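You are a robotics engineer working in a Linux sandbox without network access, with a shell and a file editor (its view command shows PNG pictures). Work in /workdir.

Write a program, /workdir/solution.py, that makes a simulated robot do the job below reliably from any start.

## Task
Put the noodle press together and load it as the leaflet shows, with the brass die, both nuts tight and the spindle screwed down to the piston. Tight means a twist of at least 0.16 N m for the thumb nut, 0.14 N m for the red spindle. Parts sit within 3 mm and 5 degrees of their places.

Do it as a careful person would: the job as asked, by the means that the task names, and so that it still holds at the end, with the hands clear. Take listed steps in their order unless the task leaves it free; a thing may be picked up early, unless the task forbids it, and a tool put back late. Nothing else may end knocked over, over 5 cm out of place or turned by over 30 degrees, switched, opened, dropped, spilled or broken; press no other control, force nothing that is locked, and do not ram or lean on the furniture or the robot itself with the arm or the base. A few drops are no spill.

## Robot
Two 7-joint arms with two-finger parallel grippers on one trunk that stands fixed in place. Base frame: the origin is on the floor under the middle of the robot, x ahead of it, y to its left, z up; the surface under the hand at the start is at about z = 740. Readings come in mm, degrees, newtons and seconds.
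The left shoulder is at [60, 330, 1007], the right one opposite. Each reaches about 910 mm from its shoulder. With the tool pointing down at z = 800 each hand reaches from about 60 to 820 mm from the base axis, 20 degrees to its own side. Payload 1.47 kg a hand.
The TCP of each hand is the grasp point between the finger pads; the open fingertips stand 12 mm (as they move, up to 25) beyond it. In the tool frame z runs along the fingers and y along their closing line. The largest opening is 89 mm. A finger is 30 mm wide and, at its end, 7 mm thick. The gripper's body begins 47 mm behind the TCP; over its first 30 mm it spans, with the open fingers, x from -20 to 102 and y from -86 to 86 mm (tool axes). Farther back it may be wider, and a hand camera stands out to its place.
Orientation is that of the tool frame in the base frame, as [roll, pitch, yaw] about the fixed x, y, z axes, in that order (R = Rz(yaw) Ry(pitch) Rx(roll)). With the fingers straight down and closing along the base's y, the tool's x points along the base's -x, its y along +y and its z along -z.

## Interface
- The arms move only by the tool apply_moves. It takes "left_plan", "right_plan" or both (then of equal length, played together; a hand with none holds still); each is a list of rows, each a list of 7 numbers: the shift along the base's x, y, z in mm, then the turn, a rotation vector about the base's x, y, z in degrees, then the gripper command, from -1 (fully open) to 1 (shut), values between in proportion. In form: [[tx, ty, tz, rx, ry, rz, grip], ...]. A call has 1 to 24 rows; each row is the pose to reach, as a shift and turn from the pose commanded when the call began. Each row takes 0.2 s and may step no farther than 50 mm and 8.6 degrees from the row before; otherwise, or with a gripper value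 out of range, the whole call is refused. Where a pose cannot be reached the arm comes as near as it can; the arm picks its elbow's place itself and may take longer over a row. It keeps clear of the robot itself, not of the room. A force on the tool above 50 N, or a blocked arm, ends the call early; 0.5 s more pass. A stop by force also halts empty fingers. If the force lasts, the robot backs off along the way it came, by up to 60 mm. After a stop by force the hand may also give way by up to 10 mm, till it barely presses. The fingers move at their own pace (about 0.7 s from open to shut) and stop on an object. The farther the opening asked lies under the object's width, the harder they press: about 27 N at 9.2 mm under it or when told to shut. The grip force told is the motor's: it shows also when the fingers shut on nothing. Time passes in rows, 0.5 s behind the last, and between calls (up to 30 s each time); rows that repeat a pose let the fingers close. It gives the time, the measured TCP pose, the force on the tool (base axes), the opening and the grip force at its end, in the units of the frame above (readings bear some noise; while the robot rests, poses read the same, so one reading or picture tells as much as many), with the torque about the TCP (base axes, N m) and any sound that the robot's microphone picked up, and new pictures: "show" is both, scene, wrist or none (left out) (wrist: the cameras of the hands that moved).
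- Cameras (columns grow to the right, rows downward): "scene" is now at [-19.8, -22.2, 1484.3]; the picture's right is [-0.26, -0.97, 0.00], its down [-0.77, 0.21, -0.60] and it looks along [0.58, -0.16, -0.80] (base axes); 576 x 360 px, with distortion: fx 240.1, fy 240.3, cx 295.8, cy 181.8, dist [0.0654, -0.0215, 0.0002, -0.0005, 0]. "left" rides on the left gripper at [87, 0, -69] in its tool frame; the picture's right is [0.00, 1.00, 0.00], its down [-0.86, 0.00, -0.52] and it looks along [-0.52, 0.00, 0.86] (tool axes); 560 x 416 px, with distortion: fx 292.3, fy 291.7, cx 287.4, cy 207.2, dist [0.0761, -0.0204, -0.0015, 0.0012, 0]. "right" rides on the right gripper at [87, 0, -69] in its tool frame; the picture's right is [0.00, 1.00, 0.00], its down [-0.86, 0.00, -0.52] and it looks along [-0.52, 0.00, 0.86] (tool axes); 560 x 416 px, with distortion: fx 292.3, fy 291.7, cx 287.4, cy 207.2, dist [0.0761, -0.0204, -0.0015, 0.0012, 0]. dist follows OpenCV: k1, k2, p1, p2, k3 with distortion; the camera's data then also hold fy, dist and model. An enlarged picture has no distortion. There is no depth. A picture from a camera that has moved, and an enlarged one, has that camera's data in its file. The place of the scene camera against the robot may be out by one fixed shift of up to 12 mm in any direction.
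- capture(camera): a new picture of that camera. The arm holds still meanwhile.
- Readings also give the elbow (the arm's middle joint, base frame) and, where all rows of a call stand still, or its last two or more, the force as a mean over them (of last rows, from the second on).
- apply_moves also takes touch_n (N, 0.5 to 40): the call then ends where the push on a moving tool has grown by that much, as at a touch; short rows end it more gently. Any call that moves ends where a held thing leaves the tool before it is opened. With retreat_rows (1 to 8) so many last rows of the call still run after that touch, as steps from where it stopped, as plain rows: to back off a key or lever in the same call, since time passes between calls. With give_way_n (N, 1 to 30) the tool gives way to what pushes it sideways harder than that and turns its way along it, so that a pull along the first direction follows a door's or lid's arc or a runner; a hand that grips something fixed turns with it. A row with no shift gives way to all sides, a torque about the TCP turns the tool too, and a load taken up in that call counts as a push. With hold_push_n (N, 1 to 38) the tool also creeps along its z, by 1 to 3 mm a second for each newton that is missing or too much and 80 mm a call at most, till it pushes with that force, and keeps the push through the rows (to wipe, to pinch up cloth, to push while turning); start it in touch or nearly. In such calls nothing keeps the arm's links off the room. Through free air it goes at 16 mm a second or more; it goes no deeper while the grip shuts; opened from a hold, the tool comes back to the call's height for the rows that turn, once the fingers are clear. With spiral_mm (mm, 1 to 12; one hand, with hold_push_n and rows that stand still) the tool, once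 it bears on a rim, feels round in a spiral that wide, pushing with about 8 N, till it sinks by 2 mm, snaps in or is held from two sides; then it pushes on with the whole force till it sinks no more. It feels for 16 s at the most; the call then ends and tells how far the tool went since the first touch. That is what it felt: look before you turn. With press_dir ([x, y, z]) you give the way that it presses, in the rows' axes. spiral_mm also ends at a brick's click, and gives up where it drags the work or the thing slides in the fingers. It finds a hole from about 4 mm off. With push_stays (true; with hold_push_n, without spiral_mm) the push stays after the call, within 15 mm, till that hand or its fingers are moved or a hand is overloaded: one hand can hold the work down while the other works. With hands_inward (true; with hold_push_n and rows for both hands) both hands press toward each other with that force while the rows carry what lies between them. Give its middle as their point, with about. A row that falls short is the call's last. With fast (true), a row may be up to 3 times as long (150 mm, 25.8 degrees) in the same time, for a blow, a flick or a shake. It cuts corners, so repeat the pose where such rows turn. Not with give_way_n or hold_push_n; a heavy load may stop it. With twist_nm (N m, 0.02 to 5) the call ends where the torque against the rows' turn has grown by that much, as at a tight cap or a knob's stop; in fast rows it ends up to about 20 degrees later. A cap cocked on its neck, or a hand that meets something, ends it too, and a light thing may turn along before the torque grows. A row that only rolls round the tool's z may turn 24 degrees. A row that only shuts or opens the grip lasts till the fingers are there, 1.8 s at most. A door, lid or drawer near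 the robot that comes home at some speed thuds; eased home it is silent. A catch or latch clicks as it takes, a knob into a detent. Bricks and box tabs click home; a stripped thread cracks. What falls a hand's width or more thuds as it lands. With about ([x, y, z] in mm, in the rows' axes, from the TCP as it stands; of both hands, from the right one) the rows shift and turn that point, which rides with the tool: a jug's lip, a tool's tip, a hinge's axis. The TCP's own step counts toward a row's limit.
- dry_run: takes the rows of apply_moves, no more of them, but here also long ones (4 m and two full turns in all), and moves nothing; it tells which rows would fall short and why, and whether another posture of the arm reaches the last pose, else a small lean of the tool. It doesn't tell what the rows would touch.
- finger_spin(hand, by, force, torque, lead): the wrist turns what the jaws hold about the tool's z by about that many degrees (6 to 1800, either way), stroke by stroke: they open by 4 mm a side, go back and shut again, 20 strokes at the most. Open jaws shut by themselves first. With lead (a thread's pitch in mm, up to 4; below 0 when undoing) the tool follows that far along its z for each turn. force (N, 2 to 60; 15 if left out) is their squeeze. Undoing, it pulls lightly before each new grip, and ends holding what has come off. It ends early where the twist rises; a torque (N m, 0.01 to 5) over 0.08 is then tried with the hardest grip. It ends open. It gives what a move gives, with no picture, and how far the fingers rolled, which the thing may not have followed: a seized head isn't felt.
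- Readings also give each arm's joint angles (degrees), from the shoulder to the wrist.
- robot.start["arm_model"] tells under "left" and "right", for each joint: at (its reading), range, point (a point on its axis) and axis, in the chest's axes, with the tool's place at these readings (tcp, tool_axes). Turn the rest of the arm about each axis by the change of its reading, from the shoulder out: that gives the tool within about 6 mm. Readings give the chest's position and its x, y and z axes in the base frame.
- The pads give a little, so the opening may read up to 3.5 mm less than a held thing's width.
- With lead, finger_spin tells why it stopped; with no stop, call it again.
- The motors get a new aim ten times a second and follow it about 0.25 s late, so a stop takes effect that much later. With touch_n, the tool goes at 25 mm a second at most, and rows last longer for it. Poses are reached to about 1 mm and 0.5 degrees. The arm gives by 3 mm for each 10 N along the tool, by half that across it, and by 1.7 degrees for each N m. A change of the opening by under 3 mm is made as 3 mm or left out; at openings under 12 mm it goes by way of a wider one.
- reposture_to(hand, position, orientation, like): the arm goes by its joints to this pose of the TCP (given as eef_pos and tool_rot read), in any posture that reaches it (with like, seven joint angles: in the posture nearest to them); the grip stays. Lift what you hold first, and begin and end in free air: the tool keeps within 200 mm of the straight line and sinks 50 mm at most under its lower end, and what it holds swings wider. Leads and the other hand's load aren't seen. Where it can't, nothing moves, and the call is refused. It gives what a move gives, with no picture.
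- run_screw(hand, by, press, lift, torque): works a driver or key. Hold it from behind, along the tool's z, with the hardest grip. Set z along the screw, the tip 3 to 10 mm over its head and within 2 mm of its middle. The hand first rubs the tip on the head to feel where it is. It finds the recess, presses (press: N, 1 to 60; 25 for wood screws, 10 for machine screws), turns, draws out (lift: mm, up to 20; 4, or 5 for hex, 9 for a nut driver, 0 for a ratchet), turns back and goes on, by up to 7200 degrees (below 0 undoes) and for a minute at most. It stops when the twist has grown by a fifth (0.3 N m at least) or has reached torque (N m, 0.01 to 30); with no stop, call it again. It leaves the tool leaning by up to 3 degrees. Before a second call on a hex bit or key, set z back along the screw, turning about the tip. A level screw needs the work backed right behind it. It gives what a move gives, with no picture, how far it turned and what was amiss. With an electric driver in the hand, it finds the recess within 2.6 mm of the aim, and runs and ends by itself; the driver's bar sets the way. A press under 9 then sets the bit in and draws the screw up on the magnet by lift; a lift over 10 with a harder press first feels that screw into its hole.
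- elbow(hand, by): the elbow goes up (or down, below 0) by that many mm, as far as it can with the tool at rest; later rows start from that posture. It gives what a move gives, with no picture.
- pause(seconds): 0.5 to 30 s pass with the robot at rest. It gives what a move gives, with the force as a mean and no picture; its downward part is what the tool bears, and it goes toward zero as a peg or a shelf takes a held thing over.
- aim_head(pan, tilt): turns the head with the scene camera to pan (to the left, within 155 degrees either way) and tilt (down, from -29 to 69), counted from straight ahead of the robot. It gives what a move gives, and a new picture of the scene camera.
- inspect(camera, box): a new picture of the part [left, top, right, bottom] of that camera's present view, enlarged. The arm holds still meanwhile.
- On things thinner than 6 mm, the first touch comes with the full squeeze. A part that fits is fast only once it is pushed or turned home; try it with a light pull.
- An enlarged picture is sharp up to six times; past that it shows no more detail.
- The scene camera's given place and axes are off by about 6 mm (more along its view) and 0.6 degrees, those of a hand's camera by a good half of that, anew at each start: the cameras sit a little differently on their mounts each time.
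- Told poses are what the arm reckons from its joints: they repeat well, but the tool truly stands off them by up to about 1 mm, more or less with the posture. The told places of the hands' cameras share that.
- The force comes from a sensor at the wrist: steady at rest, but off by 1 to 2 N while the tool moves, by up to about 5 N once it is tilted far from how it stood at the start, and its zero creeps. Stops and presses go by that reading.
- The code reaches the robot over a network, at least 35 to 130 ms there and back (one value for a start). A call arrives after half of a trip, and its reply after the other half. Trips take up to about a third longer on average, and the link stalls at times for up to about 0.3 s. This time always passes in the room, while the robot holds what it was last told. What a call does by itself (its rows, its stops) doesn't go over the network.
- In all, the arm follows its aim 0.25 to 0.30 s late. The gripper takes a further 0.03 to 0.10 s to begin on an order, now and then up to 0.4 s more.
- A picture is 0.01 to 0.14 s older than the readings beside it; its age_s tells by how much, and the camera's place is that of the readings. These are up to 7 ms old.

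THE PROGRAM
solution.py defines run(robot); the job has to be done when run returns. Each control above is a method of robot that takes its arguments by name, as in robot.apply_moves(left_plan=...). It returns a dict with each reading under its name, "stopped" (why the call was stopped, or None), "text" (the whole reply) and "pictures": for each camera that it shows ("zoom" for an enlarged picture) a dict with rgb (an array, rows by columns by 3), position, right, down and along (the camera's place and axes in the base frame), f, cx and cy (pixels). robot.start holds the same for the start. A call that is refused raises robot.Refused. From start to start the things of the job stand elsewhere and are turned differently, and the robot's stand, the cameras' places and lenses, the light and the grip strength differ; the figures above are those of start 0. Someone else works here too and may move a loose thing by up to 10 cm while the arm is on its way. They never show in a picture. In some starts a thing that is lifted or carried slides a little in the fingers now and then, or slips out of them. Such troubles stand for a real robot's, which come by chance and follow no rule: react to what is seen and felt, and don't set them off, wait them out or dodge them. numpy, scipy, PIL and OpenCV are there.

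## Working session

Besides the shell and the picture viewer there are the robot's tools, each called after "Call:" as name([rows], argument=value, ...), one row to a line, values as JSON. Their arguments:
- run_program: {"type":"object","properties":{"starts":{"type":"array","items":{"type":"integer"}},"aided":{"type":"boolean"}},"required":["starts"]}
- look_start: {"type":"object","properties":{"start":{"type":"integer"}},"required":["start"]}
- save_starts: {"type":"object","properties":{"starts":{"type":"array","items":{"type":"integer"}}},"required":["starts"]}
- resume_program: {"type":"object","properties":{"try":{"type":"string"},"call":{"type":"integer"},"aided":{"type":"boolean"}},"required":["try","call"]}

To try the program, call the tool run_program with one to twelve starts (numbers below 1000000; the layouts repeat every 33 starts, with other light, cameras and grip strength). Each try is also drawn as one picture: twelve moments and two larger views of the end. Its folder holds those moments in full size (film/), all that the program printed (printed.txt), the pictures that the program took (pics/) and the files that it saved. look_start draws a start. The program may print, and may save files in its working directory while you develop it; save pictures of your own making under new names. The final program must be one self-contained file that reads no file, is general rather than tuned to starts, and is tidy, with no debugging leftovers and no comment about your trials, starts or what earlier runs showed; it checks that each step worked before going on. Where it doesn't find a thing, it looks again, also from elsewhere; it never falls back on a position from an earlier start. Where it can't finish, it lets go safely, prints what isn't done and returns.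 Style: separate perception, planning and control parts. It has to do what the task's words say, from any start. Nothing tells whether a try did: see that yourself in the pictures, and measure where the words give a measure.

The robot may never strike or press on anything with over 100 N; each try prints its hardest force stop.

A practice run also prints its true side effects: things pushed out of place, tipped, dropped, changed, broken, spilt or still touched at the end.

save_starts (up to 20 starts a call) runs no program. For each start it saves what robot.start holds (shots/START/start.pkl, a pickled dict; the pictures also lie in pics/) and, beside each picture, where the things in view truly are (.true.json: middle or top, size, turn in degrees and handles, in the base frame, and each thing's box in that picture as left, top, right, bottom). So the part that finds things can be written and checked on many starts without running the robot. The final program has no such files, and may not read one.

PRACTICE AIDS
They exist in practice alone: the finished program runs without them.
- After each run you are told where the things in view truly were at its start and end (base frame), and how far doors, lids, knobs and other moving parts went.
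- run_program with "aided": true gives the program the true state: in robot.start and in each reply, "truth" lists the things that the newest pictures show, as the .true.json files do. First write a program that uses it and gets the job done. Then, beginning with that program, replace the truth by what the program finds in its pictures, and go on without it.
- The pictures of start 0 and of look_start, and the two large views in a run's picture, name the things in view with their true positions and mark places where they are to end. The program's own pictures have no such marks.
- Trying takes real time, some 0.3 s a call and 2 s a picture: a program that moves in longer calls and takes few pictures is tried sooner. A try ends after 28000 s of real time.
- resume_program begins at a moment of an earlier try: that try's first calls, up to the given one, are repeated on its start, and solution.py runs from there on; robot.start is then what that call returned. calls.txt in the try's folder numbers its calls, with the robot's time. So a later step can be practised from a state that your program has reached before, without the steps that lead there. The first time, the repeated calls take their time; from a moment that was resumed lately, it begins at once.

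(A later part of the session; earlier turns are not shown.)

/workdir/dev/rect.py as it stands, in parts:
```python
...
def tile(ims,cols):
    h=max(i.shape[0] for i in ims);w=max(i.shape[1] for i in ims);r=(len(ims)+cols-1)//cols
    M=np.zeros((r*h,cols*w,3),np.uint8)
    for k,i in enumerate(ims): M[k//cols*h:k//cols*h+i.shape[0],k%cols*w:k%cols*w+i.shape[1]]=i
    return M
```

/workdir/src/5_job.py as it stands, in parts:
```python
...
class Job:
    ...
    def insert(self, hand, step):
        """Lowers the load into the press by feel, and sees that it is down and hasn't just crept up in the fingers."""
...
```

Call:
run_program(starts=[0,2,4,11,14,17,19,34,36,39,40,41], aided=true)

```text
start 0: the program ran to its end; ended at 1341 s after 715 calls; force stops 0; side effects: none; picture: runs/027_start0/film.png
truly, at the start (base frame, mm): noodle press stand middle [527.0, -68.0, 847.0], turned -38.0 degrees; noodle dish middle [409.0, 132.0, 759.0], turned -108.0 degrees; wooden cradle middle [597.0, 170.0, 748.0], turned 113.0 degrees; brass die middle [427.0, 242.0, 750.0], turned -3.0 degrees; steel barrel middle [350.0, 17.0, 775.0], turned -12.0 degrees; rice dough middle [606.0, -266.0, 766.0], turned 71.0 degrees; piston middle [326.0, -216.0, 757.0], turned -176.0 degrees; cross bar middle [430.0, -273.0, 749.0], turned -83.0 degrees; thumb nut middle [457.0, -500.0, 748.0], turned -42.0 degrees; thumb nut middle [326.0, -95.0, 748.0], turned -90.0 degrees; red spindle middle [296.0, -316.0, 756.0], turned 177.0 degrees; spindle rest middle [504.0, -440.0, 755.0], turned -100.0 degrees; dough board middle [325.0, -423.0, 742.0], turned -100.0 degrees; slotted steel die middle [451.0, 316.0, 750.0], turned -100.0 degrees
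truly, at the end (base frame, mm): noodle press stand middle [527.0, -68.0, 847.0], turned -38.0 degrees; noodle dish middle [527.0, -68.0, 783.0], turned -101.0 degrees; wooden cradle middle [527.0, -68.0, 824.0], turned 142.0 degrees; brass die middle [528.0, -69.0, 834.0], turned -56.0 degrees; steel barrel middle [528.0, -68.0, 872.0], turned -49.0 degrees; rice dough middle [529.0, -68.0, 863.0], turned 117.0 degrees; piston middle [528.0, -68.0, 907.0], turned -153.0 degrees; cross bar middle [528.0, -69.0, 936.0], turned 143.0 degrees; thumb nut middle [590.0, -117.0, 950.0], turned 40.0 degrees; thumb nut middle [463.0, -20.0, 950.0], turned -46.0 degrees; red spindle middle [528.0, -69.0, 957.0], turned -128.0 degrees
setback: the fingers didn't close on the brass die
setback: the brass die lies differently than seen before
setback: no hand can bring the brass die to its place
setback: the dough slipped in the right hand
setback: the cross bar slipped in the right hand
setback: the cross bar lies differently than seen before
setback: the cross bar slipped in the right hand
setback: the cross bar lies differently than seen before
setback: the thumb nut slipped in the left hand
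the thumb nut is tight at 0.30 N m
the thumb nut is tight at 0.33 N m
the spindle is tight at 0.54 N m
the press is put together and loaded
real 3273 cpu 168

start 2: the program ran to its end; ended at 1242 s after 672 calls; force stops 0; side effects: none; picture: runs/027_start2/film.png
truly, at the start (base frame, mm): noodle press stand middle [438.0, 118.0, 847.0], turned -88.0 degrees; noodle dish middle [374.0, 312.0, 759.0], turned 36.0 degrees; wooden cradle middle [554.0, 432.0, 748.0], turned 163.0 degrees; brass die middle [339.0, 453.0, 750.0], turned 48.0 degrees; steel barrel middle [610.0, -70.0, 775.0], turned 127.0 degrees; rice dough middle [372.0, -166.0, 769.0], turned -141.0 degrees; piston middle [565.0, 114.0, 757.0], turned 43.0 degrees; cross bar middle [496.0, -150.0, 749.0], turned -85.0 degrees; thumb nut middle [331.0, 42.0, 748.0], turned 12.0 degrees; thumb nut middle [759.0, -64.0, 748.0], turned 71.0 degrees; red spindle middle [650.0, -250.0, 756.0], turned 62.0 degrees; dough board middle [387.0, -114.0, 742.0], turned -74.0 degrees; spindle rest middle [601.0, -165.0, 755.0], turned -86.0 degrees
truly, at the end (base frame, mm): noodle press stand middle [437.0, 118.0, 847.0], turned -89.0 degrees; noodle dish middle [437.0, 118.0, 783.0], turned -8.0 degrees; wooden cradle middle [437.0, 117.0, 824.0], turned 91.0 degrees; brass die middle [438.0, 117.0, 834.0], turned -25.0 degrees; steel barrel middle [438.0, 118.0, 873.0], turned 150.0 degrees; piston middle [439.0, 118.0, 907.0], turned 46.0 degrees; cross bar middle [437.0, 118.0, 936.0], turned -89.0 degrees; thumb nut middle [435.0, 198.0, 950.0], turned 26.0 degrees; thumb nut middle [439.0, 38.0, 950.0], turned 82.0 degrees; red spindle middle [437.0, 118.0, 957.0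], turned -118.0 degrees
setback: the fingers met something on their way to the cradle
setback: the cradle lies differently than seen before
setback: the barrel slipped in the right hand
the thumb nut is tight at 0.43 N m
the thumb nut is tight at 0.29 N m
the spindle is tight at 0.50 N m
the press is put together and loaded
real 3105 cpu 94

start 4: the program ran to its end; ended at 1166 s after 635 calls; force stops 0; side effects: none; picture: runs/027_start4/film.png
truly, at the start (base frame, mm): noodle press stand middle [504.0, -104.0, 847.0], turned -101.0 degrees; noodle dish middle [340.0, -124.0, 759.0], turned 76.0 degrees; wooden cradle middle [600.0, 140.0, 748.0], turned -73.0 degrees; brass die middle [442.0, 169.0, 750.0], turned 133.0 degrees; steel barrel middle [368.0, -225.0, 775.0], turned 57.0 degrees; rice dough middle [347.0, -467.0, 769.0], turned 50.0 degrees; piston middle [626.0, -462.0, 757.0], turned -141.0 degrees; cross bar middle [600.0, -291.0, 749.0], turned 167.0 degrees; thumb nut middle [616.0, -190.0, 748.0], turned 168.0 degrees; thumb nut middle [598.0, -370.0, 748.0], turned 59.0 degrees; red spindle middle [371.0, -331.0, 756.0], turned -42.0 degrees; dough board middle [397.0, -448.0, 742.0], turned -79.0 degrees; spindle rest middle [517.0, -445.0, 755.0], turned -102.0 degrees; slotted steel die middle [486.0, 312.0, 750.0], turned -102.0 degrees; noodle press leaflet middle [793.0, -80.0, 873.0], turned -102.0 degrees
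truly, at the end (base frame, mm): noodle press stand middle [504.0, -104.0, 847.0], turned -101.0 degrees; noodle dish middle [506.0, -103.0, 783.0], turned 110.0 degrees; wooden cradle middle [505.0, -104.0, 824.0], turned -101.0 degrees; brass die middle [506.0, -104.0, 834.0], turned 107.0 degrees; steel barrel middle [506.0, -104.0, 872.0], turned 46.0 degrees; piston middle [506.0, -104.0, 907.0], turned -92.0 degrees; cross bar middle [504.0, -103.0, 936.0], turned -101.0 degrees; thumb nut middle [520.0, -25.0, 950.0], turned 173.0 degrees; thumb nut middle [489.0, -182.0, 950.0], turned 93.0 degrees; red spindle middle [504.0, -103.0, 957.0], turned -71.0 degrees
the thumb nut is tight at 0.29 N m
the thumb nut is tight at 0.29 N m
setback: the spindle has caught on one side
the spindle is tight at 0.35 N m
the press is put together and loaded
real 3031 cpu 98

start 11: the program ran to its end; ended at 1237 s after 721 calls; force stops 0; side effects: none; picture: runs/027_start11/film.png
truly, at the start (base frame, mm): noodle press stand middle [599.0, 22.0, 847.0], turned -7.0 degrees; noodle dish middle [452.0, 204.0, 759.0], turned -3.0 degrees; wooden cradle middle [544.0, 334.0, 748.0], turned 154.0 degrees; brass die middle [621.0, 177.0, 750.0], turned -157.0 degrees; steel barrel middle [435.0, -387.0, 775.0], turned 83.0 degrees; rice dough middle [504.0, -182.0, 766.0], turned 163.0 degrees; piston middle [356.0, -266.0, 757.0], turned -72.0 degrees; cross bar middle [800.0, -225.0, 749.0], turned -63.0 degrees; thumb nut middle [588.0, -164.0, 748.0], turned 80.0 degrees; thumb nut middle [421.0, -126.0, 748.0], turned 110.0 degrees; red spindle middle [667.0, -173.0, 756.0], turned -40.0 degrees; dough board middle [421.0, -283.0,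 742.0], turned -98.0 degrees; spindle rest middle [601.0, -293.0, 755.0], turned -98.0 degrees
truly, at the end (base frame, mm): noodle press stand middle [599.0, 22.0, 847.0], turned -7.0 degrees; noodle dish middle [600.0, 22.0, 783.0], turned 19.0 degrees; wooden cradle middle [599.0, 21.0, 824.0], turned 172.0 degrees; brass die middle [600.0, 22.0, 834.0], turned 166.0 degrees; steel barrel middle [600.0, 22.0, 872.0], turned 136.0 degrees; rice dough middle [600.0, 22.0, 863.0], turned 138.0 degrees; piston middle [600.0, 22.0, 907.0], turned -34.0 degrees; cross bar middle [599.0, 21.0, 936.0], turned -7.0 degrees; thumb nut middle [678.0, 11.0, 950.0], turned 20.0 degrees; thumb nut middle [520.0, 32.0, 950.0], turned 127.0 degrees; red spindle middle [599.0, 21.0, 958.0], turned -30.0 degrees
the thumb nut is tight at 0.30 N m
the thumb nut is tight at 0.33 N m
the spindle is tight at 0.29 N m
the press is put together and loaded
real 3216 cpu 98

start 14: the program ran to its end; ended at 1176 s after 654 calls; force stops 0; side effects: press dough broken; picture: runs/027_start14/film.png
truly, at the start (base frame, mm): noodle press stand middle [584.0, -109.0, 847.0], turned -88.0 degrees; noodle dish middle [427.0, -159.0, 759.0], turned 72.0 degrees; wooden cradle middle [666.0, 180.0, 748.0], turned 109.0 degrees; brass die middle [511.0, 110.0, 750.0], turned -99.0 degrees; steel barrel middle [789.0, -314.0, 775.0], turned -128.0 degrees; rice dough middle [359.0, -518.0, 766.0], turned -14.0 degrees; piston middle [360.0, -427.0, 757.0], turned -107.0 degrees; cross bar middle [531.0, -316.0, 749.0], turned -174.0 degrees; thumb nut middle [723.0, -52.0, 748.0], turned 43.0 degrees; thumb nut middle [395.0, -251.0, 748.0], turned -87.0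 degrees; red spindle middle [540.0, -529.0, 756.0], turned -134.0 degrees; dough board middle [435.0, -445.0, 742.0], turned -98.0 degrees; slotted steel die middle [533.0, 299.0, 750.0], turned -98.0 degrees
truly, at the end (base frame, mm): noodle press stand middle [584.0, -109.0, 847.0], turned -88.0 degrees; noodle dish middle [584.0, -109.0, 783.0], turned 120.0 degrees; wooden cradle middle [583.0, -109.0, 824.0], turned 92.0 degrees; brass die middle [584.0, -109.0, 834.0], turned -97.0 degrees; steel barrel middle [584.0, -110.0, 872.0], turned -81.0 degrees; piston middle [584.0, -109.0, 907.0], turned -52.0 degrees; cross bar middle [584.0, -108.0, 936.0], turned -88.0 degrees; thumb nut middle [581.0, -29.0, 950.0], turned -23.0 degrees; thumb nut middle [586.0, -189.0, 950.0], turned -72.0 degrees; red spindle middle [584.0, -108.0, 957.0], turned -178.0 degrees
setback: the dough slipped in the right hand
setback: the piston slipped in the right hand
the thumb nut is tight at 0.28 N m
the thumb nut is tight at 0.31 N m
the spindle is tight at 0.31 N m
the press is put together and loaded
real 2958 cpu 91

start 17: the program ran to its end; ended at 1271 s after 655 calls; force stops 0; side effects: none; picture: runs/027_start17/film.png
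truly, at the start (base frame, mm): noodle press stand middle [606.0, 147.0, 847.0], turned -86.0 degrees; noodle dish middle [564.0, 319.0, 759.0], turned -88.0 degrees; wooden cradle middle [719.0, 437.0, 748.0], turned 58.0 degrees; brass die middle [511.0, 415.0, 750.0], turned -85.0 degrees; steel barrel middle [590.0, -50.0, 775.0], turned -133.0 degrees; rice dough middle [645.0, -318.0, 766.0], turned 89.0 degrees; piston middle [738.0, 124.0, 757.0], turned 46.0 degrees; cross bar middle [671.0, -82.0, 749.0], turned 85.0 degrees; thumb nut middle [770.0, -63.0, 748.0], turned 80.0 degrees; thumb nut middle [504.0, 93.0, 748.0], turned -55.0 degrees; red spindle middle [557.0, -265.0, 759.0], turned 63.0 degrees; dough board middle [587.0, -241.0, 742.0], turned -88.0 degrees; slotted steel die middle [558.0, 509.0, 750.0], turned -88.0 degrees
truly, at the end (base frame, mm): noodle press stand middle [606.0, 147.0, 847.0], turned -86.0 degrees; noodle dish middle [605.0, 146.0, 783.0], turned -170.0 degrees; wooden cradle middle [605.0, 146.0, 824.0], turned -86.0 degrees; brass die middle [606.0, 146.0, 834.0], turned -141.0 degrees; steel barrel middle [606.0, 146.0, 872.0], turned -143.0 degrees; piston middle [607.0, 145.0, 907.0], turned 36.0 degrees; cross bar middle [606.0, 147.0, 936.0], turned 94.0 degrees; thumb nut middle [612.0, 67.0, 950.0], turned 54.0 degrees; thumb nut middle [600.0, 226.0, 950.0], turned 54.0 degrees; red spindle middle [606.0, 147.0, 957.0], turned -117.0 degrees
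the thumb nut is tight at 0.28 N m
the thumb nut is tight at 0.31 N m
the spindle is tight at 0.38 N m
the press is put together and loaded
real 3116 cpu 118

start 19: the program ran to its end; ended at 1202 s after 638 calls; force stops 0; side effects: none; picture: runs/027_start19/film.png
truly, at the start (base frame, mm): noodle press stand middle [554.0, 150.0, 847.0], turned -81.0 degrees; noodle dish middle [370.0, 253.0, 759.0], turned -46.0 degrees; wooden cradle middle [632.0, 473.0, 748.0], turned -76.0 degrees; brass die middle [405.0, 373.0, 750.0], turned -4.0 degrees; steel barrel middle [441.0, -82.0, 775.0], turned -11.0 degrees; rice dough middle [472.0, -157.0, 769.0], turned -174.0 degrees; piston middle [588.0, -279.0, 757.0], turned -87.0 degrees; cross bar middle [589.0, -95.0, 749.0], turned -83.0 degrees; thumb nut middle [421.0, 19.0, 748.0], turned -162.0 degrees; thumb nut middle [696.0, -37.0, 748.0], turned -79.0 degrees; red spindle middle [667.0, 176.0, 756.0], turned -165.0 degrees; dough board middle [465.0, -206.0, 742.0], turned -67.0 degrees; spindle rest middle [664.0, -155.0, 755.0], turned -83.0 degrees
truly, at the end (base frame, mm): noodle press stand middle [554.0, 150.0, 847.0], turned -81.0 degrees; noodle dish middle [553.0, 149.0, 783.0], turned -126.0 degrees; wooden cradle middle [554.0, 149.0, 824.0], turned -81.0 degrees; brass die middle [553.0, 149.0, 834.0], turned -35.0 degrees; steel barrel middle [554.0, 150.0, 872.0], turned -3.0 degrees; rice dough middle [556.0, 150.0, 863.0], turned -143.0 degrees; piston middle [554.0, 149.0, 907.0], turned 0.0 degrees; cross bar middle [555.0, 149.0, 936.0], turned -81.0 degrees; thumb nut middle [542.0, 229.0, 950.0], turned -125.0 degrees; thumb nut middle [567.0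, 71.0, 950.0], turned -114.0 degrees; red spindle middle [555.0, 149.0, 957.0], turned -112.0 degrees
setback: the brass die slipped in the left hand
setback: the piston slipped in the right hand
the thumb nut is tight at 0.29 N m
the thumb nut is tight at 0.29 N m
setback: no hand can bring the spindle to its place
the spindle is tight at 0.52 N m
the press is put together and loaded
real 3076 cpu 102

start 34: the program ran to its end; ended at 984 s after 544 calls; force stops 0; side effects: press spindle is still touched; pressed on wallx+ with the arm or base; picture: runs/027_start34/film.png
truly, at the start (base frame, mm): noodle press stand middle [629.0, -6.0, 847.0], turned -89.0 degrees; noodle dish middle [601.0, 199.0, 759.0], turned 17.0 degrees; wooden cradle middle [783.0, 218.0, 748.0], turned 76.0 degrees; brass die middle [582.0, 326.0, 750.0], turned 0.0 degrees; steel barrel middle [747.0, -302.0, 775.0], turned 0.0 degrees; rice dough middle [490.0, -331.0, 771.0], turned -49.0 degrees; piston middle [475.0, -95.0, 757.0], turned 19.0 degrees; cross bar middle [592.0, -252.0, 749.0], turned -101.0 degrees; thumb nut middle [450.0, -179.0, 748.0], turned -20.0 degrees; thumb nut middle [725.0, -166.0, 748.0], turned 46.0 degrees; red spindle middle [576.0, -433.0, 756.0], turned -29.0 degrees; dough board middle [469.0, -354.0, 742.0], turned -91.0 degrees; spindle rest middle [653.0, -350.0, 755.0], turned -100.0 degrees
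truly, at the end (base frame, mm): noodle press stand middle [629.0, -6.0, 847.0], turned -89.0 degrees; noodle dish middle [629.0, -7.0, 783.0], turned -59.0 degrees; wooden cradle middle [629.0, -7.0, 824.0], turned 91.0 degrees; brass die middle [630.0, -7.0, 834.0], turned -74.0 degrees; steel barrel middle [629.0, -6.0, 872.0], turned 47.0 degrees; rice dough middle [628.0, -5.0, 863.0], turned 41.0 degrees; piston middle [629.0, -7.0, 907.0], turned -40.0 degrees; cross bar middle [629.0, -7.0, 936.0], turned -89.0 degrees; thumb nut middle [631.0, -86.0, 950.0], turned 28.0 degrees; thumb nut middle [627.0, 73.0, 950.0], turned -16.0 degrees; red spindle middle [559.0, -116.0, 993.0], turned 30.0 degrees; spindle rest middle [653.0, -350.0, 755.0], turned -100.0 degrees; dough board middle [469.0, -354.0, 742.0], turned -91.0 degrees
setback: the fingers met something on their way to the cradle
setback: the cradle lies differently than seen before
the thumb nut is tight at 0.29 N m
the thumb nut is tight at 0.35 N m
setback: reposture_to was refused: it found no way there; nothing moved
setback: the right arm stopped: stopped in row 5 (right hand): the arm was blocked (forearm on something outside); the commanded pose is now the measured one
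setback: the right arm stopped: stopped in row 3 (right hand): the arm was blocked (forearm on something outside); the commanded pose is now the measured one
setback: the right arm stopped: stopped in row 3 (right hand): the arm was blocked; the commanded pose is now the measured one
setback: the right arm stopped: stopped in row 2 (right hand): the arm was blocked (forearm on something outside); the commanded pose is now the measured one
setback: the right arm stopped: stopped in row 2 (right hand): the arm was blocked; the commanded pose is now the measured one
setback: the right arm stopped: stopped in row 2 (right hand): the arm was blocked; the commanded pose is now the measured one
setback: the right arm stopped: stopped in row 2 (right hand): the arm was blocked (forearm on something outside); the commanded pose is now the measured one
setback: the right arm stopped: stopped in row 3 (right hand): the arm was blocked (forearm on something outside); the commanded pose is now the measured one
setback: the right arm stopped: stopped in row 3 (right hand): the arm was blocked; the commanded pose is now the measured one
stopped: the right arm stopped: stopped in row 3 (right hand): the arm was blocked; the commanded pose is now the measured one
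not done: spindle
real 2371 cpu 95

start 36: the program ran to its end; ended at 1240 s after 706 calls; force stops 0; side effects: none; picture: runs/027_start36/film.png
truly, at the start (base frame, mm): noodle press stand middle [599.0, -52.0, 847.0], turned -11.0 degrees; noodle dish middle [474.0, 117.0, 759.0], turned -22.0 degrees; wooden cradle middle [638.0, 249.0, 748.0], turned 87.0 degrees; brass die middle [466.0, 255.0, 750.0], turned -114.0 degrees; steel barrel middle [383.0, -497.0, 775.0], turned -174.0 degrees; rice dough middle [752.0, -225.0, 766.0], turned 140.0 degrees; piston middle [576.0, -499.0, 757.0], turned -47.0 degrees; cross bar middle [443.0, -228.0, 749.0], turned -127.0 degrees; thumb nut middle [485.0, -524.0, 748.0], turned 89.0 degrees; thumb nut middle [422.0, -6.0, 748.0], turned -10.0 degrees; red spindle middle [617.0, -200.0, 756.0], turned -162.0 degrees; dough board middle [447.0, -390.0, 742.0], turned -94.0 degrees; spindle rest middle [628.0, -388.0, 755.0], turned -94.0 degrees
truly, at the end (base frame, mm): noodle press stand middle [599.0, -52.0, 847.0], turned -11.0 degrees; noodle dish middle [598.0, -53.0, 783.0], turned -1.0 degrees; wooden cradle middle [599.0, -52.0, 824.0], turned 169.0 degrees; brass die middle [599.0, -52.0, 834.0], turned -155.0 degrees; steel barrel middle [600.0, -52.0, 872.0], turned -111.0 degrees; piston middle [600.0, -52.0, 907.0], turned 1.0 degrees; cross bar middle [599.0, -52.0, 936.0], turned 169.0 degrees; thumb nut middle [677.0, -67.0, 950.0], turned 4.0 degrees; thumb nut middle [520.0, -37.0, 950.0], turned -7.0 degrees; red spindle middle [599.0, -52.0, 957.0], turned -101.0 degrees
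setback: the barrel lies differently than seen before
the thumb nut is tight at 0.29 N m
setback: the thumb nut slipped in the right hand
the thumb nut is tight at 0.37 N m
the spindle is tight at 0.53 N m
the press is put together and loaded
real 3292 cpu 92

start 39: the program ran to its end; ended at 1250 s after 716 calls; force stops 0; side effects: none; picture: runs/027_start39/film.png
truly, at the start (base frame, mm): noodle press stand middle [629.0, 20.0, 847.0], turned 155.0 degrees; noodle dish middle [435.0, -67.0, 759.0], turned -177.0 degrees; wooden cradle middle [630.0, 291.0, 748.0], turned -87.0 degrees; brass die middle [744.0, 197.0, 750.0], turned 28.0 degrees; steel barrel middle [546.0, -182.0, 775.0], turned 25.0 degrees; rice dough middle [431.0, -155.0, 766.0], turned 172.0 degrees; piston middle [709.0, -183.0, 757.0], turned -43.0 degrees; cross bar middle [546.0, -362.0, 749.0], turned -77.0 degrees; thumb nut middle [391.0, -260.0, 748.0], turned -119.0 degrees; thumb nut middle [804.0, -301.0, 748.0], turned 100.0 degrees; red spindle middle [704.0, -464.0, 756.0], turned -141.0 degrees; dough board middle [468.0, -380.0, 742.0], turned -93.0 degrees; spindle rest middle [649.0, -375.0, 755.0], turned -93.0 degrees
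truly, at the end (base frame, mm): noodle press stand middle [629.0, 20.0, 847.0], turned 155.0 degrees; noodle dish middle [630.0, 19.0, 783.0], turned -172.0 degrees; wooden cradle middle [629.0, 20.0, 824.0], turned -24.0 degrees; brass die middle [630.0, 21.0, 834.0], turned -10.0 degrees; steel barrel middle [630.0, 21.0, 872.0], turned 1.0 degrees; rice dough middle [630.0, 20.0, 863.0], turned -148.0 degrees; piston middle [630.0, 21.0, 907.0], turned -22.0 degrees; cross bar middle [630.0, 20.0, 936.0], turned -25.0 degrees; thumb nut middle [557.0, 53.0, 950.0], turned -85.0 degrees; thumb nut middle [702.0, -13.0, 950.0], turned 75.0 degrees; red spindle middle [630.0, 20.0, 957.0], turned -175.0 degrees
the thumb nut is tight at 0.30 N m
the thumb nut is tight at 0.34 N m
setback: the spindle lies differently than seen before
the spindle is tight at 0.43 N m
the press is put together and loaded
real 3161 cpu 95

start 40: the program ran to its end; ended at 1182 s after 621 calls; force stops 0; side effects: none; picture: runs/027_start40/film.png
truly, at the start (base frame, mm): noodle press stand middle [534.0, 280.0, 847.0], turned -69.0 degrees; noodle dish middle [351.0, 393.0, 759.0], turned -7.0 degrees; wooden cradle middle [513.0, 578.0, 748.0], turned 137.0 degrees; brass die middle [322.0, 515.0, 750.0], turned -59.0 degrees; steel barrel middle [662.0, 309.0, 775.0], turned 25.0 degrees; rice dough middle [629.0, -154.0, 766.0], turned 108.0 degrees; piston middle [375.0, 242.0, 757.0], turned -52.0 degrees; cross bar middle [557.0, 98.0, 749.0], turned 24.0 degrees; thumb nut middle [441.0, 29.0, 748.0], turned 14.0 degrees; thumb nut middle [721.0, 139.0, 748.0], turned -67.0 degrees; red spindle middle [701.0, -132.0, 756.0], turned 92.0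 degrees; dough board middle [526.0, -106.0, 742.0], turned -75.0 degrees; slotted steel die middle [333.0, 618.0, 750.0], turned -75.0 degrees; spindle rest middle [696.0, -47.0, 755.0], turned -75.0 degrees; steamer lid middle [285.0, 924.0, 766.0], turned -75.0 degrees; thermometer middle [459.0, 909.0, 767.0], turned -75.0 degrees
truly, at the end (base frame, mm): noodle press stand middle [534.0, 280.0, 847.0], turned -69.0 degrees; noodle dish middle [534.0, 280.0, 783.0], turned -123.0 degrees; wooden cradle middle [534.0, 280.0, 824.0], turned 111.0 degrees; brass die middle [534.0, 280.0, 834.0], turned -113.0 degrees; steel barrel middle [534.0, 280.0, 872.0], turned 1.0 degrees; piston middle [535.0, 280.0, 907.0], turned -47.0 degrees; cross bar middle [535.0, 280.0, 936.0], turned -69.0 degrees; thumb nut middle [562.0, 205.0, 950.0], turned 47.0 degrees; thumb nut middle [505.0, 355.0, 950.0], turned -78.0 degrees; red spindle middle [535.0, 280.0, 957.0], turned -100.0 degrees
the thumb nut is tight at 0.32 N m
the thumb nut is tight at 0.41 N m
the spindle is tight at 0.32 N m
the press is put together and loaded
real 2978 cpu 95

start 41: the program ran to its end; ended at 1141 s after 610 calls; force stops 0; side effects: none; picture: runs/027_start41/film.png
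truly, at the start (base frame, mm): noodle press stand middle [554.0, -67.0, 847.0], turned -29.0 degrees; noodle dish middle [614.0, 97.0, 759.0], turned -93.0 degrees; wooden cradle middle [714.0, 308.0, 748.0], turned 135.0 degrees; brass die middle [506.0, 121.0, 750.0], turned 148.0 degrees; steel barrel middle [444.0, -271.0, 775.0], turned -40.0 degrees; rice dough middle [457.0, -191.0, 766.0], turned 41.0 degrees; piston middle [599.0, -222.0, 757.0], turned -99.0 degrees; cross bar middle [408.0, -537.0, 749.0], turned -33.0 degrees; thumb nut middle [370.0, -331.0, 748.0], turned -48.0 degrees; thumb nut middle [730.0, -405.0, 748.0], turned 160.0 degrees; red spindle middle [550.0, -346.0, 756.0], turned -86.0 degrees; dough board middle [387.0, -416.0, 742.0], turned -100.0 degrees; spindle rest middle [567.0, -432.0, 755.0], turned -100.0 degrees; slotted steel die middle [509.0, 324.0, 750.0], turned -100.0 degrees
truly, at the end (base frame, mm): noodle press stand middle [554.0, -68.0, 847.0], turned -29.0 degrees; noodle dish middle [554.0, -67.0, 783.0], turned -107.0 degrees; wooden cradle middle [554.0, -68.0, 824.0], turned 151.0 degrees; brass die middle [554.0, -68.0, 834.0], turned 104.0 degrees; steel barrel middle [554.0, -68.0, 872.0], turned -39.0 degrees; rice dough middle [555.0, -70.0, 863.0], turned 55.0 degrees; piston middle [554.0, -68.0, 907.0], turned -83.0 degrees; cross bar middle [554.0, -67.0, 936.0], turned -29.0 degrees; thumb nut middle [484.0, -29.0, 950.0], turned -3.0 degrees; thumb nut middle [624.0, -106.0, 950.0], turned 161.0 degrees; red spindle middle [554.0, -67.0, 957.0], turned 121.0 degrees
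setback: the fingers didn't close on the dish
setback: the dish lies differently than seen before
the thumb nut is tight at 0.30 N m
the thumb nut is tight at 0.29 N m
the spindle is tight at 0.58 N m
the press is put together and loaded
real 2933 cpu 89
```

```bash
cd /workdir; awk '/== step 4/{f=1} /== step 6/{f=0} f' runs/027_start14/log.txt | grep -v " J " | cut -c1-220
```

```text
[132 245s] == step 4
[132 245s] plans dough [('Carry', (3.5), 'right', (0, 0, 0))]
[134 252s] look dough [(([-1.42,  2.03,  0.03]), 0.83, 1.96, 0.33, 0.0)]
[134 252s]       err [-0.04  0.92 -0.23]
[140 261s]    soft 33.60 2.6
[140 261s] closed dough 33.60 2.6 push [0.9 0.2 1.6]
[142 262s]       err [-0.1   0.12 -0.17]
[142 262s] load [ 0.74 -1.42  0.95] [ 0.   -0.39 -0.19] 0.79 depth 10.00
[143 264s] STOP apply_moves stopped in row 1 (right hand): the held thing left the tool; the commanded pose is now the measured one
[143 264s] PRINT setback: the dough slipped in the right hand
[143 264s] == step 4
[144 265s] lost dough at [ 359.93 -516.49  812.24]
[149 272s]    suspect [ 361.49 -517.36  765.46] 0.67 1.69 [(0, 0.7, 1.93, 0.38)]
[149 272s] plans dough [('Carry', (3.5), 'right', (0, 0, 180))]
[151 278s] look dough [(([ 0.31, -0.07, -0.77]), 0.49, 1.37, 0.32, 0.0)]
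[151 278s]       err [ 0.32  1.76 -0.1 ]
[156 286s] STOP apply_moves stopped in row 2 (right hand): the held thing left the tool; the commanded pose is now the measured one
[157 287s]    soft 32.40 1.1
[158 288s] STOP apply_moves stopped in row 2 (right hand): the held thing left the tool; the commanded pose is now the measured one
[158 288s] closed dough 31.20 5.0 push [0.1 0.  0.1]
[160 290s]       err [0.34 0.68 0.44]
[160 290s] load [ 1.13 -0.68 -0.84] [-0.03 -0.49 -0.06] 0.77 depth 13.00
[163 300s]       err [0.26 0.63 0.91]
[163 300s] load [-0.1   0.34 -0.17] [ 0.02  0.02 -0.02] 0.73 depth 14.00
[164 300s] press [ 0.11 -0.2   0.56] 0.06 0.58
[168 308s] lower left -1.46
[169 308s]       err [1.74 0.77 0.1 ]
[169 308s] load [ 1.   -0.27  0.01] [-0.08  1.3   0.02] 0.70 depth 14.00
[169 308s] inserted -1.46
[172 312s] press [ 0.13  0.21 -0.18] -0.04 0.57
[173 312s] placed dough [-3.74 -0.82 -0.68] 0.55 0.62
[173 312s]       err [ 0.45 -1.26 -1.29]
[178 323s] press [-0.9  -0.48  0.47] -0.08 0.54
[179 323s] placed dough [-2.61 -1.31 -0.66] 1.27 0.56
[179 323s]       err [ 0.01 -0.6  -0.8 ]
[179 323s] == step 5
[179 323s] plans piston [('Carry', (3.3), 'right', (0, 5, 0))]
[184 336s] look piston [(([-0.78,  1.2 ,  0.17]), 0.85, 2.06, 0.39, 0.0), (([ 9.61,  0.59, -0.05]), 0.45, 1.31, 0.35, 180.0)]
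[184 336s]       err [-0.36  0.01 -0.31]
[189 344s] closed piston 18.00 27.8 push [-0.1  0.2  0.2]
[191 345s]       err [-0.09  0.18 -1.04]
[191 345s] load [0.27 0.01 0.  ] [ 0.18  0.17 -0.02] 0.87 depth 11.00
[192 349s] STOP apply_moves stopped in row 16 (right hand): the held thing left the tool; the commanded pose is now the measured one
[192 349s] PRINT setback: the piston slipped in the right hand
[192 349s] == step 5
[193 350s] lost piston at [ 463.35 -278.54  959.36]
[197 357s]    suspect [ 501.74 -217.81  756.69] 0.69 1.72 [(0, 0.88, 2.15, 0.38)]
[197 357s] plans piston [('Carry', (3.7), 'right', (0, 0, 0))]
[199 363s] look piston [(([ 0.53, -0.32,  0.07]), 0.83, 2.2, 0.54, 0.0), (([ 5.69, -3.33, -0.07]), 0.39, 1.17, 0.39, 180.0)]
[199 363s]       err [-0.12  0.08 -0.26]
[204 370s] closed piston 18.00 27.9 push [ 0.1 -0.2  0.2]
[206 372s]       err [-0.66  0.28 -1.08]
[206 372s] load [0.21 0.14 0.72] [ 0.09  0.03 -0.  ] 0.86 depth 13.00
[209 378s]       err [-0.44  0.77 -0.54]
[209 378s] load [ 0.16 -0.28 -0.24] [-0.15  0.25  0.  ] 0.83 depth 13.00
[210 378s] press [ 0.95  0.36 -0.22] 0.08 0.54
[214 385s] lower left 6.22
[215 386s]    ease 6.10 [-0.2  0.   2.7] [-0.02  0.01  0.  ]
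[216 387s]    ease 5.00 [-0.8 -0.4  4. ] [-0.   -0.01 -0.01]
[217 388s]    ease 4.10 [ 0.  -0.5  3.7] [ 0.03 -0.02  0.  ]
[218 389s]    ease 2.50 [-0.6  0.   4.2] [0.04 0.03 0.  ]
[219 390s]    ease 0.90 [ 0.3 -0.2  4.1] [ 0.01 -0.02 -0.01]
[220 391s]    ease -0.70 [-0.9 -0.4  4.9] [-0.02  0.03 -0.01]
[222 392s]       err [2.25 1.18 0.46]
[222 392s] load [ 2.84 -0.08 -1.1 ] [-0.08  2.78 -0.  ] 0.70 depth 14.00
[222 392s] inserted 0.15
[225 395s] press [-0.25 -0.05  0.02] -0.01 0.59
[226 395s] placed piston [-0.22 -0.65  0.52] 1.03 0.89
[226 395s]       err [-0.03  0.09 -0.12]
```

```bash
cd /workdir; awk '/== step 9/{f=1} f' runs/027_start34/log.txt | cut -c1-250 | head -40
```

```text
[488 894s] == step 9
[488 894s] plans spindle [('Carry', (11.8), 'right', (0, -30, 0))]
[488 894s] winding [[ 630.  -87. 1047.    0.   -0.  -12.]
 [ 417. -288.  915.    4.  -30. -115.]
 [ 408. -341.  918.   -3.  -43. -163.]
 [ 472. -369.  949.   -8.  -33. -198.]
 [ 514. -377.  832.  -28.  -37. -178.]]
[489 902s]    J r [ 416. -296.  916.    3.  -32. -121.] q [  6. -37.  -0. 172.  12.  13. 111.] nat [ -6. -35.  -0. 171.  35.  16.  79.] elbow [ -73. -345. 1273.] [ -66. -318. 1276.]
[491 905s]    J r [ 412. -321.  917.    0.  -38. -145.] q [ -7. -40.  22. 175.  48.   8. 112.] nat [-21. -29.  -0. 164.  58.  16.  70.] elbow [ -86. -293. 1263.] [ -30. -296. 1289.]
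[492 906s]    J r [ 412. -321.  917.    0.  -38. -145.] q [-14. -41.  31. 173.  62.  12. 103.] nat [-20. -29.  -0. 164.  58.  16.  70.] elbow [ -88. -265. 1257.] [ -30. -296. 1289.]
[493 909s]    J r [ 440. -356.  933.   -5.  -38.  180.] q [-31. -39.  42. 167.  54.  12. 146.] nat [  14.  -29.   -0.  168.  -67.   17. -100.] elbow [ -54. -222. 1260.] [ -36. -353. 1288.]
[500 922s] look spindle [(([-1.75,  1.36,  1.22]), 0.77, 2.09, 0.69, 70.7)]
[500 922s]       err [0.09 0.3  0.54]
[505 930s] closed spindle 46.80 28.4 push [0.  0.1 0.1]
[507 932s]       err [ 0.14 -0.31 -0.09]
[507 932s] load [-0.21  0.21 -0.07] [-0.22  0.15  1.09] 0.84 depth 13.50
[507 932s] winding [[ 552. -413.  822.  -25.  -38. -174.]
 [ 565. -262. 1020.  -29.  -39. -188.]
 [ 520. -208. 1007.    3.  -47. -161.]
 [ 629.  -23. 1029.   27.  -13.   64.]]
[509 939s]    J r [ 528. -218. 1009.   -3.  -46. -166.] q [  21.  -21.  -13.  151.  -36.    4. -164.] nat [  27.  -17.   -0.  148.  -67.   13. -119.] elbow [  13. -361. 1299.] [  26. -347. 1302.]
[510 940s]    J r [ 528. -218. 1010.   -3.  -46. -166.] q [  32.  -21.  -25.  149.  -50.    7. -154.] nat [  26.  -17.   -0.  148.  -66.   13. -120.] elbow [  19. -382. 1297.] [  27. -347. 1302.]
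[511 942s]    J r [ 527. -195. 1008.    5.  -45. -146.] q [  62.  -28.  -52.  147.  -54.   10. -176.] nat [  6. -18.  -0. 150.  70.  12.  71.] elbow [  45. -444. 1282.] [  21. -334. 1302.]
[512 943s]    J r [ 527. -195. 1009.    5.  -45. -146.] q [  61.  -28.  -52.  147.  -54.   11. -176.] nat [  6. -18.  -0. 149.  69.  12.  72.] elbow [  45. -443. 1282.] [  21. -334. 1302.]
[512 943s] PRINT setback: reposture_to was refused: it found no way there; nothing moved
[512 943s] == step 9
[513 944s]    J r [ 527. -195. 1009.    5.  -45. -146.] q [  61.  -28.  -52.  147.  -54.   11. -176.] nat [  6. -18.  -0. 149.  69.  12.  72.] elbow [  45. -443. 1282.] [  21. -334. 1302.]
[514 944s]       err [0.05 0.1  0.09]
[514 944s] load [-0.16 -0.17 -0.43] [-0.13 -0.39  0.21] 0.85 depth 13.50
[515 948s] STOP apply_moves stopped in row 5 (right hand): the arm was blocked (forearm on something outside); the commanded pose is now the measured one
[515 948s]    J r [ 530. -184. 1039.    4.  -45. -146.] q [  69.  -34.  -54.  143.  -58.   20. -174.] nat [ 11. -21.  -0. 147.  42.  12. 101.] elbow [  51. -473. 1268.] [   6. -341. 1300.]
[515 948s] PRINT setback: the right arm stopped: stopped in row 5 (right hand): the arm was blocked (forearm on something outside); the commanded pose is now the measured one
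[515 948s] == step 9
[516 948s]    J r [ 529. -184. 1039.    4.  -45. -146.] q [  69.  -34.  -54.  143.  -58.   20. -174.] nat [ 11. -21.  -0. 147.  42.  12. 101.] elbow [  51. -474. 1268.] [   6. -340. 1300.]
[517 948s]       err [ 0.27  0.26 -0.09]
[517 948s] load [ 0.03 -0.06  0.36] [-0.17 -0.11 -0.43] 0.84 depth 14.00
[518 952s] STOP apply_moves stopped in row 3 (right hand): the arm was blocked (forearm on something outside); the commanded pose is now the measured one
[518 952s]    J r [ 533. -174. 1035.    4.  -44. -145.] q [  75.  -34.  -57.  141.  -60.   23. -173.] nat [ 14. -20.  -0. 146.  33.  12. 110.] elbow [  65. -478. 1265.] [  13. -342. 1301.]
[518 952s] PRINT setback: the right arm stopped: stopped in row 3 (right hand): the arm was blocked (forearm on something outside); the commanded pose is now the measured one
[518 952s] == step 9
```

```bash
cd /workdir; grep -H -E "soft|closed dough|dough slipped|lost dough" runs/02[4-7]*/log.txt | cut -c6-150; ls runs/027_start14 | grep -v -E "^v[0-9]|^state" ; sed -n 138,172p runs/027_start14/calls.txt | cut -c1-200
```

```text
024_start1/log.txt:[270 501s] closed dough 34.30 5.3 push [ 0.3  0.1 -0.2]
024_start1/log.txt:[290 527s] PRINT setback: the dough slipped in the right hand
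024_start1/log.txt:[291 528s] lost dough at [627.92  -4.   947.54]
024_start4/log.txt:[145 251s] closed dough 33.50 3.9 push [-0.5 -0.3  2.3]
024_start4/log.txt:[164 278s] closed dough 33.50 3.5 push [0.4 0.5 1. ]
025_start0/log.txt:[160 276s] closed dough 34.40 3.3 push [ 0.2 -0.1  1.2]
025_start1/log.txt:[141 264s] closed dough 33.90 2.7 push [0.1 0.2 1.7]
025_start3/log.txt:[153 273s] closed dough 33.60 3.3 push [0.9 0.3 1.5]
025_start4/log.txt:[139 258s] closed dough 33.50 3.6 push [-0.2 -0.1  0.1]
025_start7/log.txt:[147 258s] closed dough 34.00 3.5 push [ 0.3 -0.6  1.6]
025_start8/log.txt:[121 232s] closed dough 34.10 3.2 push [0.3 0.6 1.6]
026_start10/log.txt:[144 273s] closed dough 33.60 3.3 push [-0.2  0.   0.5]
026_start11/log.txt:[136 259s] closed dough 34.00 3.8 push [0.9 0.3 1.8]
026_start12/log.txt:[217 379s] closed dough 34.40 2.8 push [ 0.9 -0.1  2. ]
026_start13/log.txt:[199 355s] closed dough 34.00 3.5 push [0.6 0.1 1.3]
026_start14/log.txt:[150 294s] closed dough 33.60 3.3 push [ 0.7 -0.3  1.3]
026_start15/log.txt:[141 283s] closed dough 33.70 3.4 push [ 0.4 -0.5  1.1]
026_start16/log.txt:[145 281s] closed dough 34.60 3.5 push [ 1.  -0.2  1.8]
026_start17/log.txt:[149 298s] closed dough 31.50 5.7 push [ 0.2 -0.1  0.1]
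026_start18/log.txt:[145 278s] closed dough 33.90 3.1 push [1.  0.  2.2]
026_start5/log.txt:[148 279s] closed dough 32.00 5.4 push [0.  0.5 0.5]
026_start6/log.txt:[146 288s] closed dough 34.00 4.0 push [-0.4 -0.6  1.6]
026_start9/log.txt:[144 285s] closed dough 33.90 3.0 push [ 0.8 -0.2  1.9]
027_start0/log.txt:[165 299s]    soft 34.40 3.2
027_start0/log.txt:[165 299s] closed dough 34.40 3.2 push [1.4 0.  1.7]
027_start0/log.txt:[168 303s] PRINT setback: the dough slipped in the right hand
027_start0/log.txt:[169 304s] lost dough at [ 600.81 -255.79  995.74]
027_start0/log.txt:[183 325s]    soft 34.40 3.2
027_start0/log.txt:[183 325s] closed dough 34.40 3.2 push [ 0.7 -0.1  1.9]
027_start11/log.txt:[134 244s]    soft 33.50 2.7
027_start11/log.txt:[134 244s] closed dough 33.50 2.7 push [0.1 0.3 0.6]
027_start14/log.txt:[140 261s]    soft 33.60 2.6
027_start14/log.txt:[140 261s] closed dough 33.60 2.6 push [0.9 0.2 1.6]
027_start14/log.txt:[143 264s] PRINT setback: the dough slipped in the right hand
027_start14/log.txt:[144 265s] lost dough at [ 359.93 -516.49  812.24]
027_start14/log.txt:[157 287s]    soft 32.40 1.1
027_start14/log.txt:[158 288s] closed dough 31.20 5.0 push [0.1 0.  0.1]
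027_start17/log.txt:[140 271s]    soft 33.60 1.6
027_start17/log.txt:[140 271s] closed dough 33.60 1.6 push [0.2 0.3 0.1]
027_start19/log.txt:[142 264s]    soft 34.10 3.4
027_start19/log.txt:[142 264s] closed dough 34.10 3.4 push [0.2 0.1 1.2]
027_start2/log.txt:[169 324s]    soft 33.80 3.5
027_start2/log.txt:[169 324s] closed dough 33.80 3.5 push [ 0.1 -0.7  1.6]
027_start34/log.txt:[143 268s]    soft 34.00 3.3
027_start34/log.txt:[143 268s] closed dough 34.00 3.3 push [ 0.4 -0.2  1.2]
027_start36/log.txt:[140 263s]    soft 33.60 3.4
027_start36/log.txt:[140 263s] closed dough 33.60 3.4 push [ 0.9 -0.   1.7]
027_start39/log.txt:[147 260s]    soft 34.00 3.1
027_start39/log.txt:[147 260s] closed dough 34.00 3.1 push [ 0.5 -0.8  2. ]
027_start4/log.txt:[144 270s]    soft 33.50 3.8
027_start4/log.txt:[144 270s] closed dough 33.50 3.8 push [-0.1  0.1  0.1]
027_start40/log.txt:[136 265s]    soft 34.00 2.9
027_start40/log.txt:[136 265s] closed dough 34.00 2.9 push [ 0.8 -0.3  1.6]
027_start41/log.txt:[146 271s]    soft 33.60 3.9
027_start41/log.txt:[146 271s] closed dough 33.60 3.9 push [0.7 0.1 1.4]
calls.txt
film
film.png
log.txt
pics
printed.txt
solution.py
138 258.6 s apply_moves
139 259.8 s apply_moves
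140 260.8 s apply_moves
141 262.4 s apply_moves
142 262.5 s inspect
143 263.8 s apply_moves
144 264.8 s apply_moves
145 266.0 s apply_moves
146 267.8 s apply_moves
147 271.8 s apply_moves
148 271.9 s inspect
149 273.0 s inspect
150 277.9 s apply_moves
151 278.0 s inspect
152 279.1 s apply_moves
153 282.1 s apply_moves
154 282.9 s apply_moves
155 283.9 s apply_moves
156 285.5 s apply_moves
157 286.6 s apply_moves
158 288.1 s apply_moves
159 289.7 s apply_moves
160 289.8 s inspect
161 296.6 s apply_moves
162 299.6 s apply_moves
163 299.7 s inspect
164 300.2 s inspect
165 301.5 s apply_moves
166 302.3 s apply_moves
167 303.3 s apply_moves
168 307.9 s apply_moves
169 308.0 s inspect
170 309.8 s apply_moves
171 311.8 s apply_moves
172 311.9 s inspect
```

```bash
cd /workdir; ls runs/027_start14/v0*.jpg | sed -n 20,40p | xargs -n1 basename | tr '\n' ' '; cat dev/sheet.py; python3 dev/sheet.py 027_start14 29 40
```

```text
v020_load.jpg v021_press.jpg v022_placed.jpg v023_look.jpg v024_load.jpg v025_load.jpg v026_press.jpg v027_load.jpg v028_press.jpg v029_placed.jpg v030_look.jpg v031_load.jpg v032_search.jpg v033_suspect.jpg v034_look.jpg v035_load.jpg v036_load.jpg v037_press.jpg v038_load.jpg v039_press.jpg v040_placed.jpg import sys,glob,cv2
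sys.path.insert(0,'/workdir/dev'); from rect import tile
d=glob.glob('/workdir/runs/%s*'%sys.argv[1])[0]; fs=sorted(glob.glob(d+'/v*.jpg'))
sel=sys.argv[2:]
if sel and sel[0].isdigit(): fs=[f for f in fs if int(sel[0])<=int(f.split('/v')[-1][:3])<=int(sel[1])]
elif sel: fs=[f for f in fs if any(k in f.split('/')[-1] for k in sel)]
ims=[cv2.imread(f) for f in fs]; n=len(ims); cols=2 if n<=4 else 3 if n<=9 else 4 if n<=16 else 5
w=min(560,1700//cols); ims=[cv2.resize(i,(w,int(i.shape[0]*w/i.shape[1])),interpolation=cv2.INTER_AREA) for i in ims]
cv2.imwrite('/tmp/a.png',tile(ims,cols)); print(n)
12
```

View /tmp/a.png

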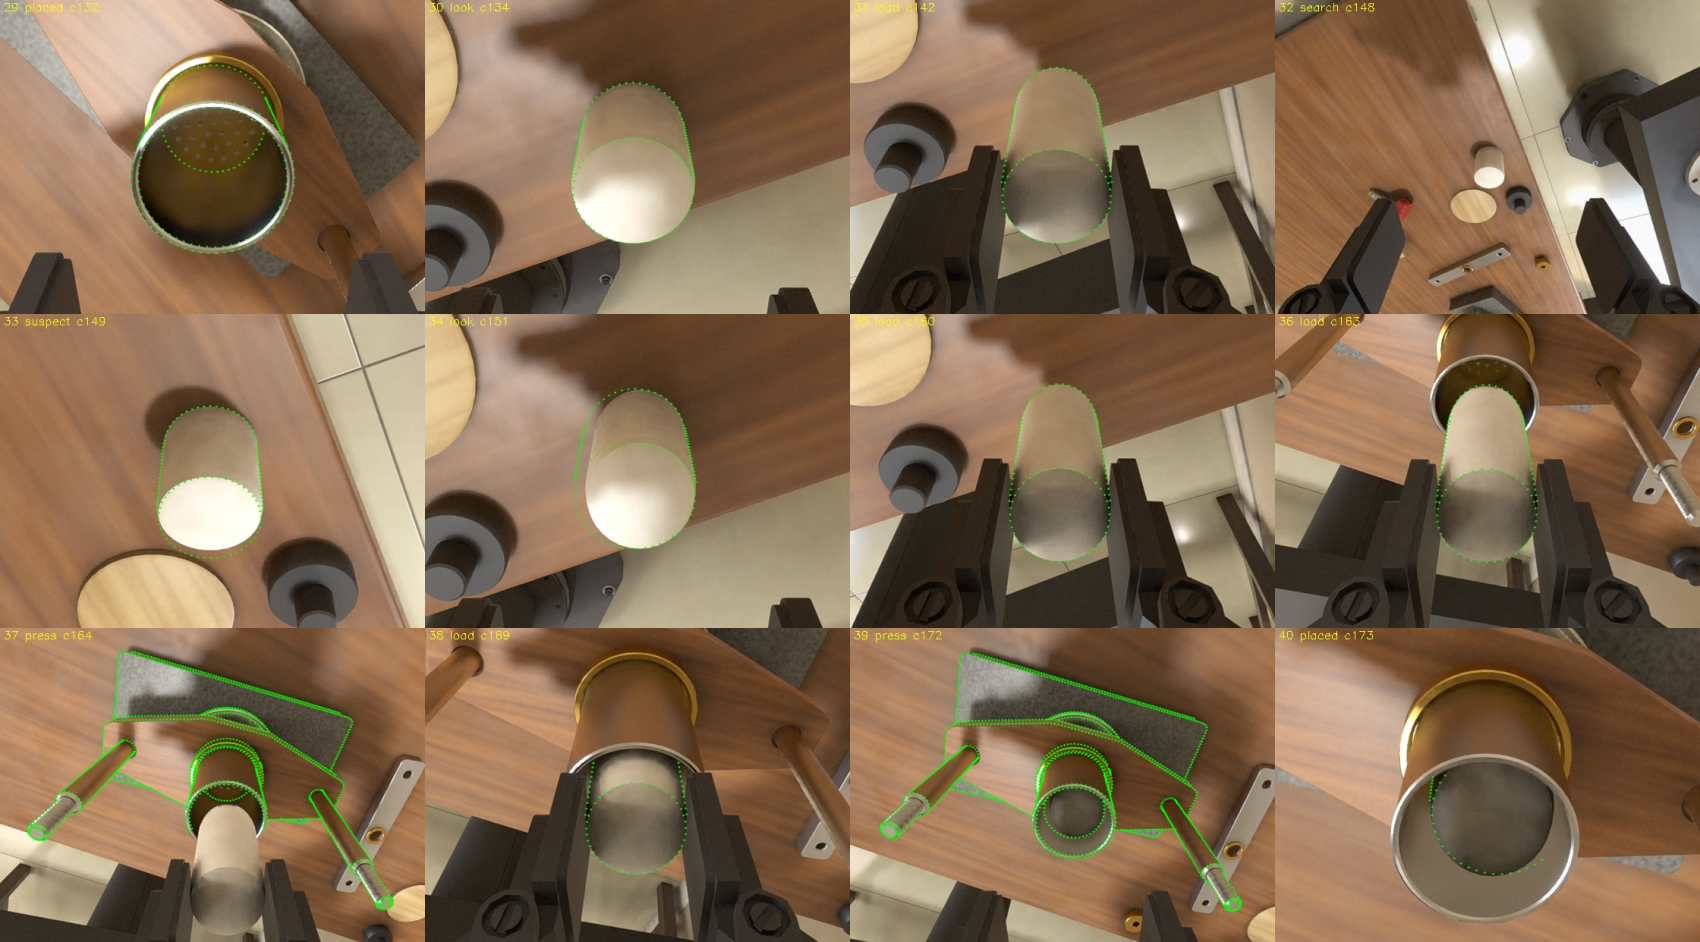

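```bash
cd /workdir; cat > /tmp/d1.py <<'E'
import glob,pickle,cv2,sys
sys.path.insert(0,'/workdir/dev'); from rect import tile
ims=[]
for d in sorted(glob.glob('/workdir/runs/027*')+['/workdir/runs/026_start5','/workdir/runs/026_start17']):
    L=[]
    for f in sorted(glob.glob(d+'/v*_placed.pkl')+(glob.glob(d+'/v*_look.pkl') if d.endswith('start0') else [])):
        s=pickle.load(open(f,'rb'))
        if s['shown'] and s['shown'][0][0]=='dough':
            im=cv2.imdecode(s['png'],1)[...,::-1].copy(); im=((im/255.)**.6*255).astype('uint8'); cv2.putText(im,d.split('/')[-1],(5,20),0,.7,(0,255,255),2); L.append(cv2.resize(im,(400,297)))
    ims+=L[-2:] if d.endswith('start0') else L[:1]
cv2.imwrite('/tmp/a.png',tile(ims,4))
E
python3 /tmp/d1.py; cat runs/026_start5/printed.txt | tail -5
```

```text
setback: no hand can bring the cross bar to its place
setback: no hand can bring the cross bar to its place
stopped: no hand can bring the cross bar to its place
not done: cross bar, thumb nut, thumb nut, spindle
real 776 cpu 101
```

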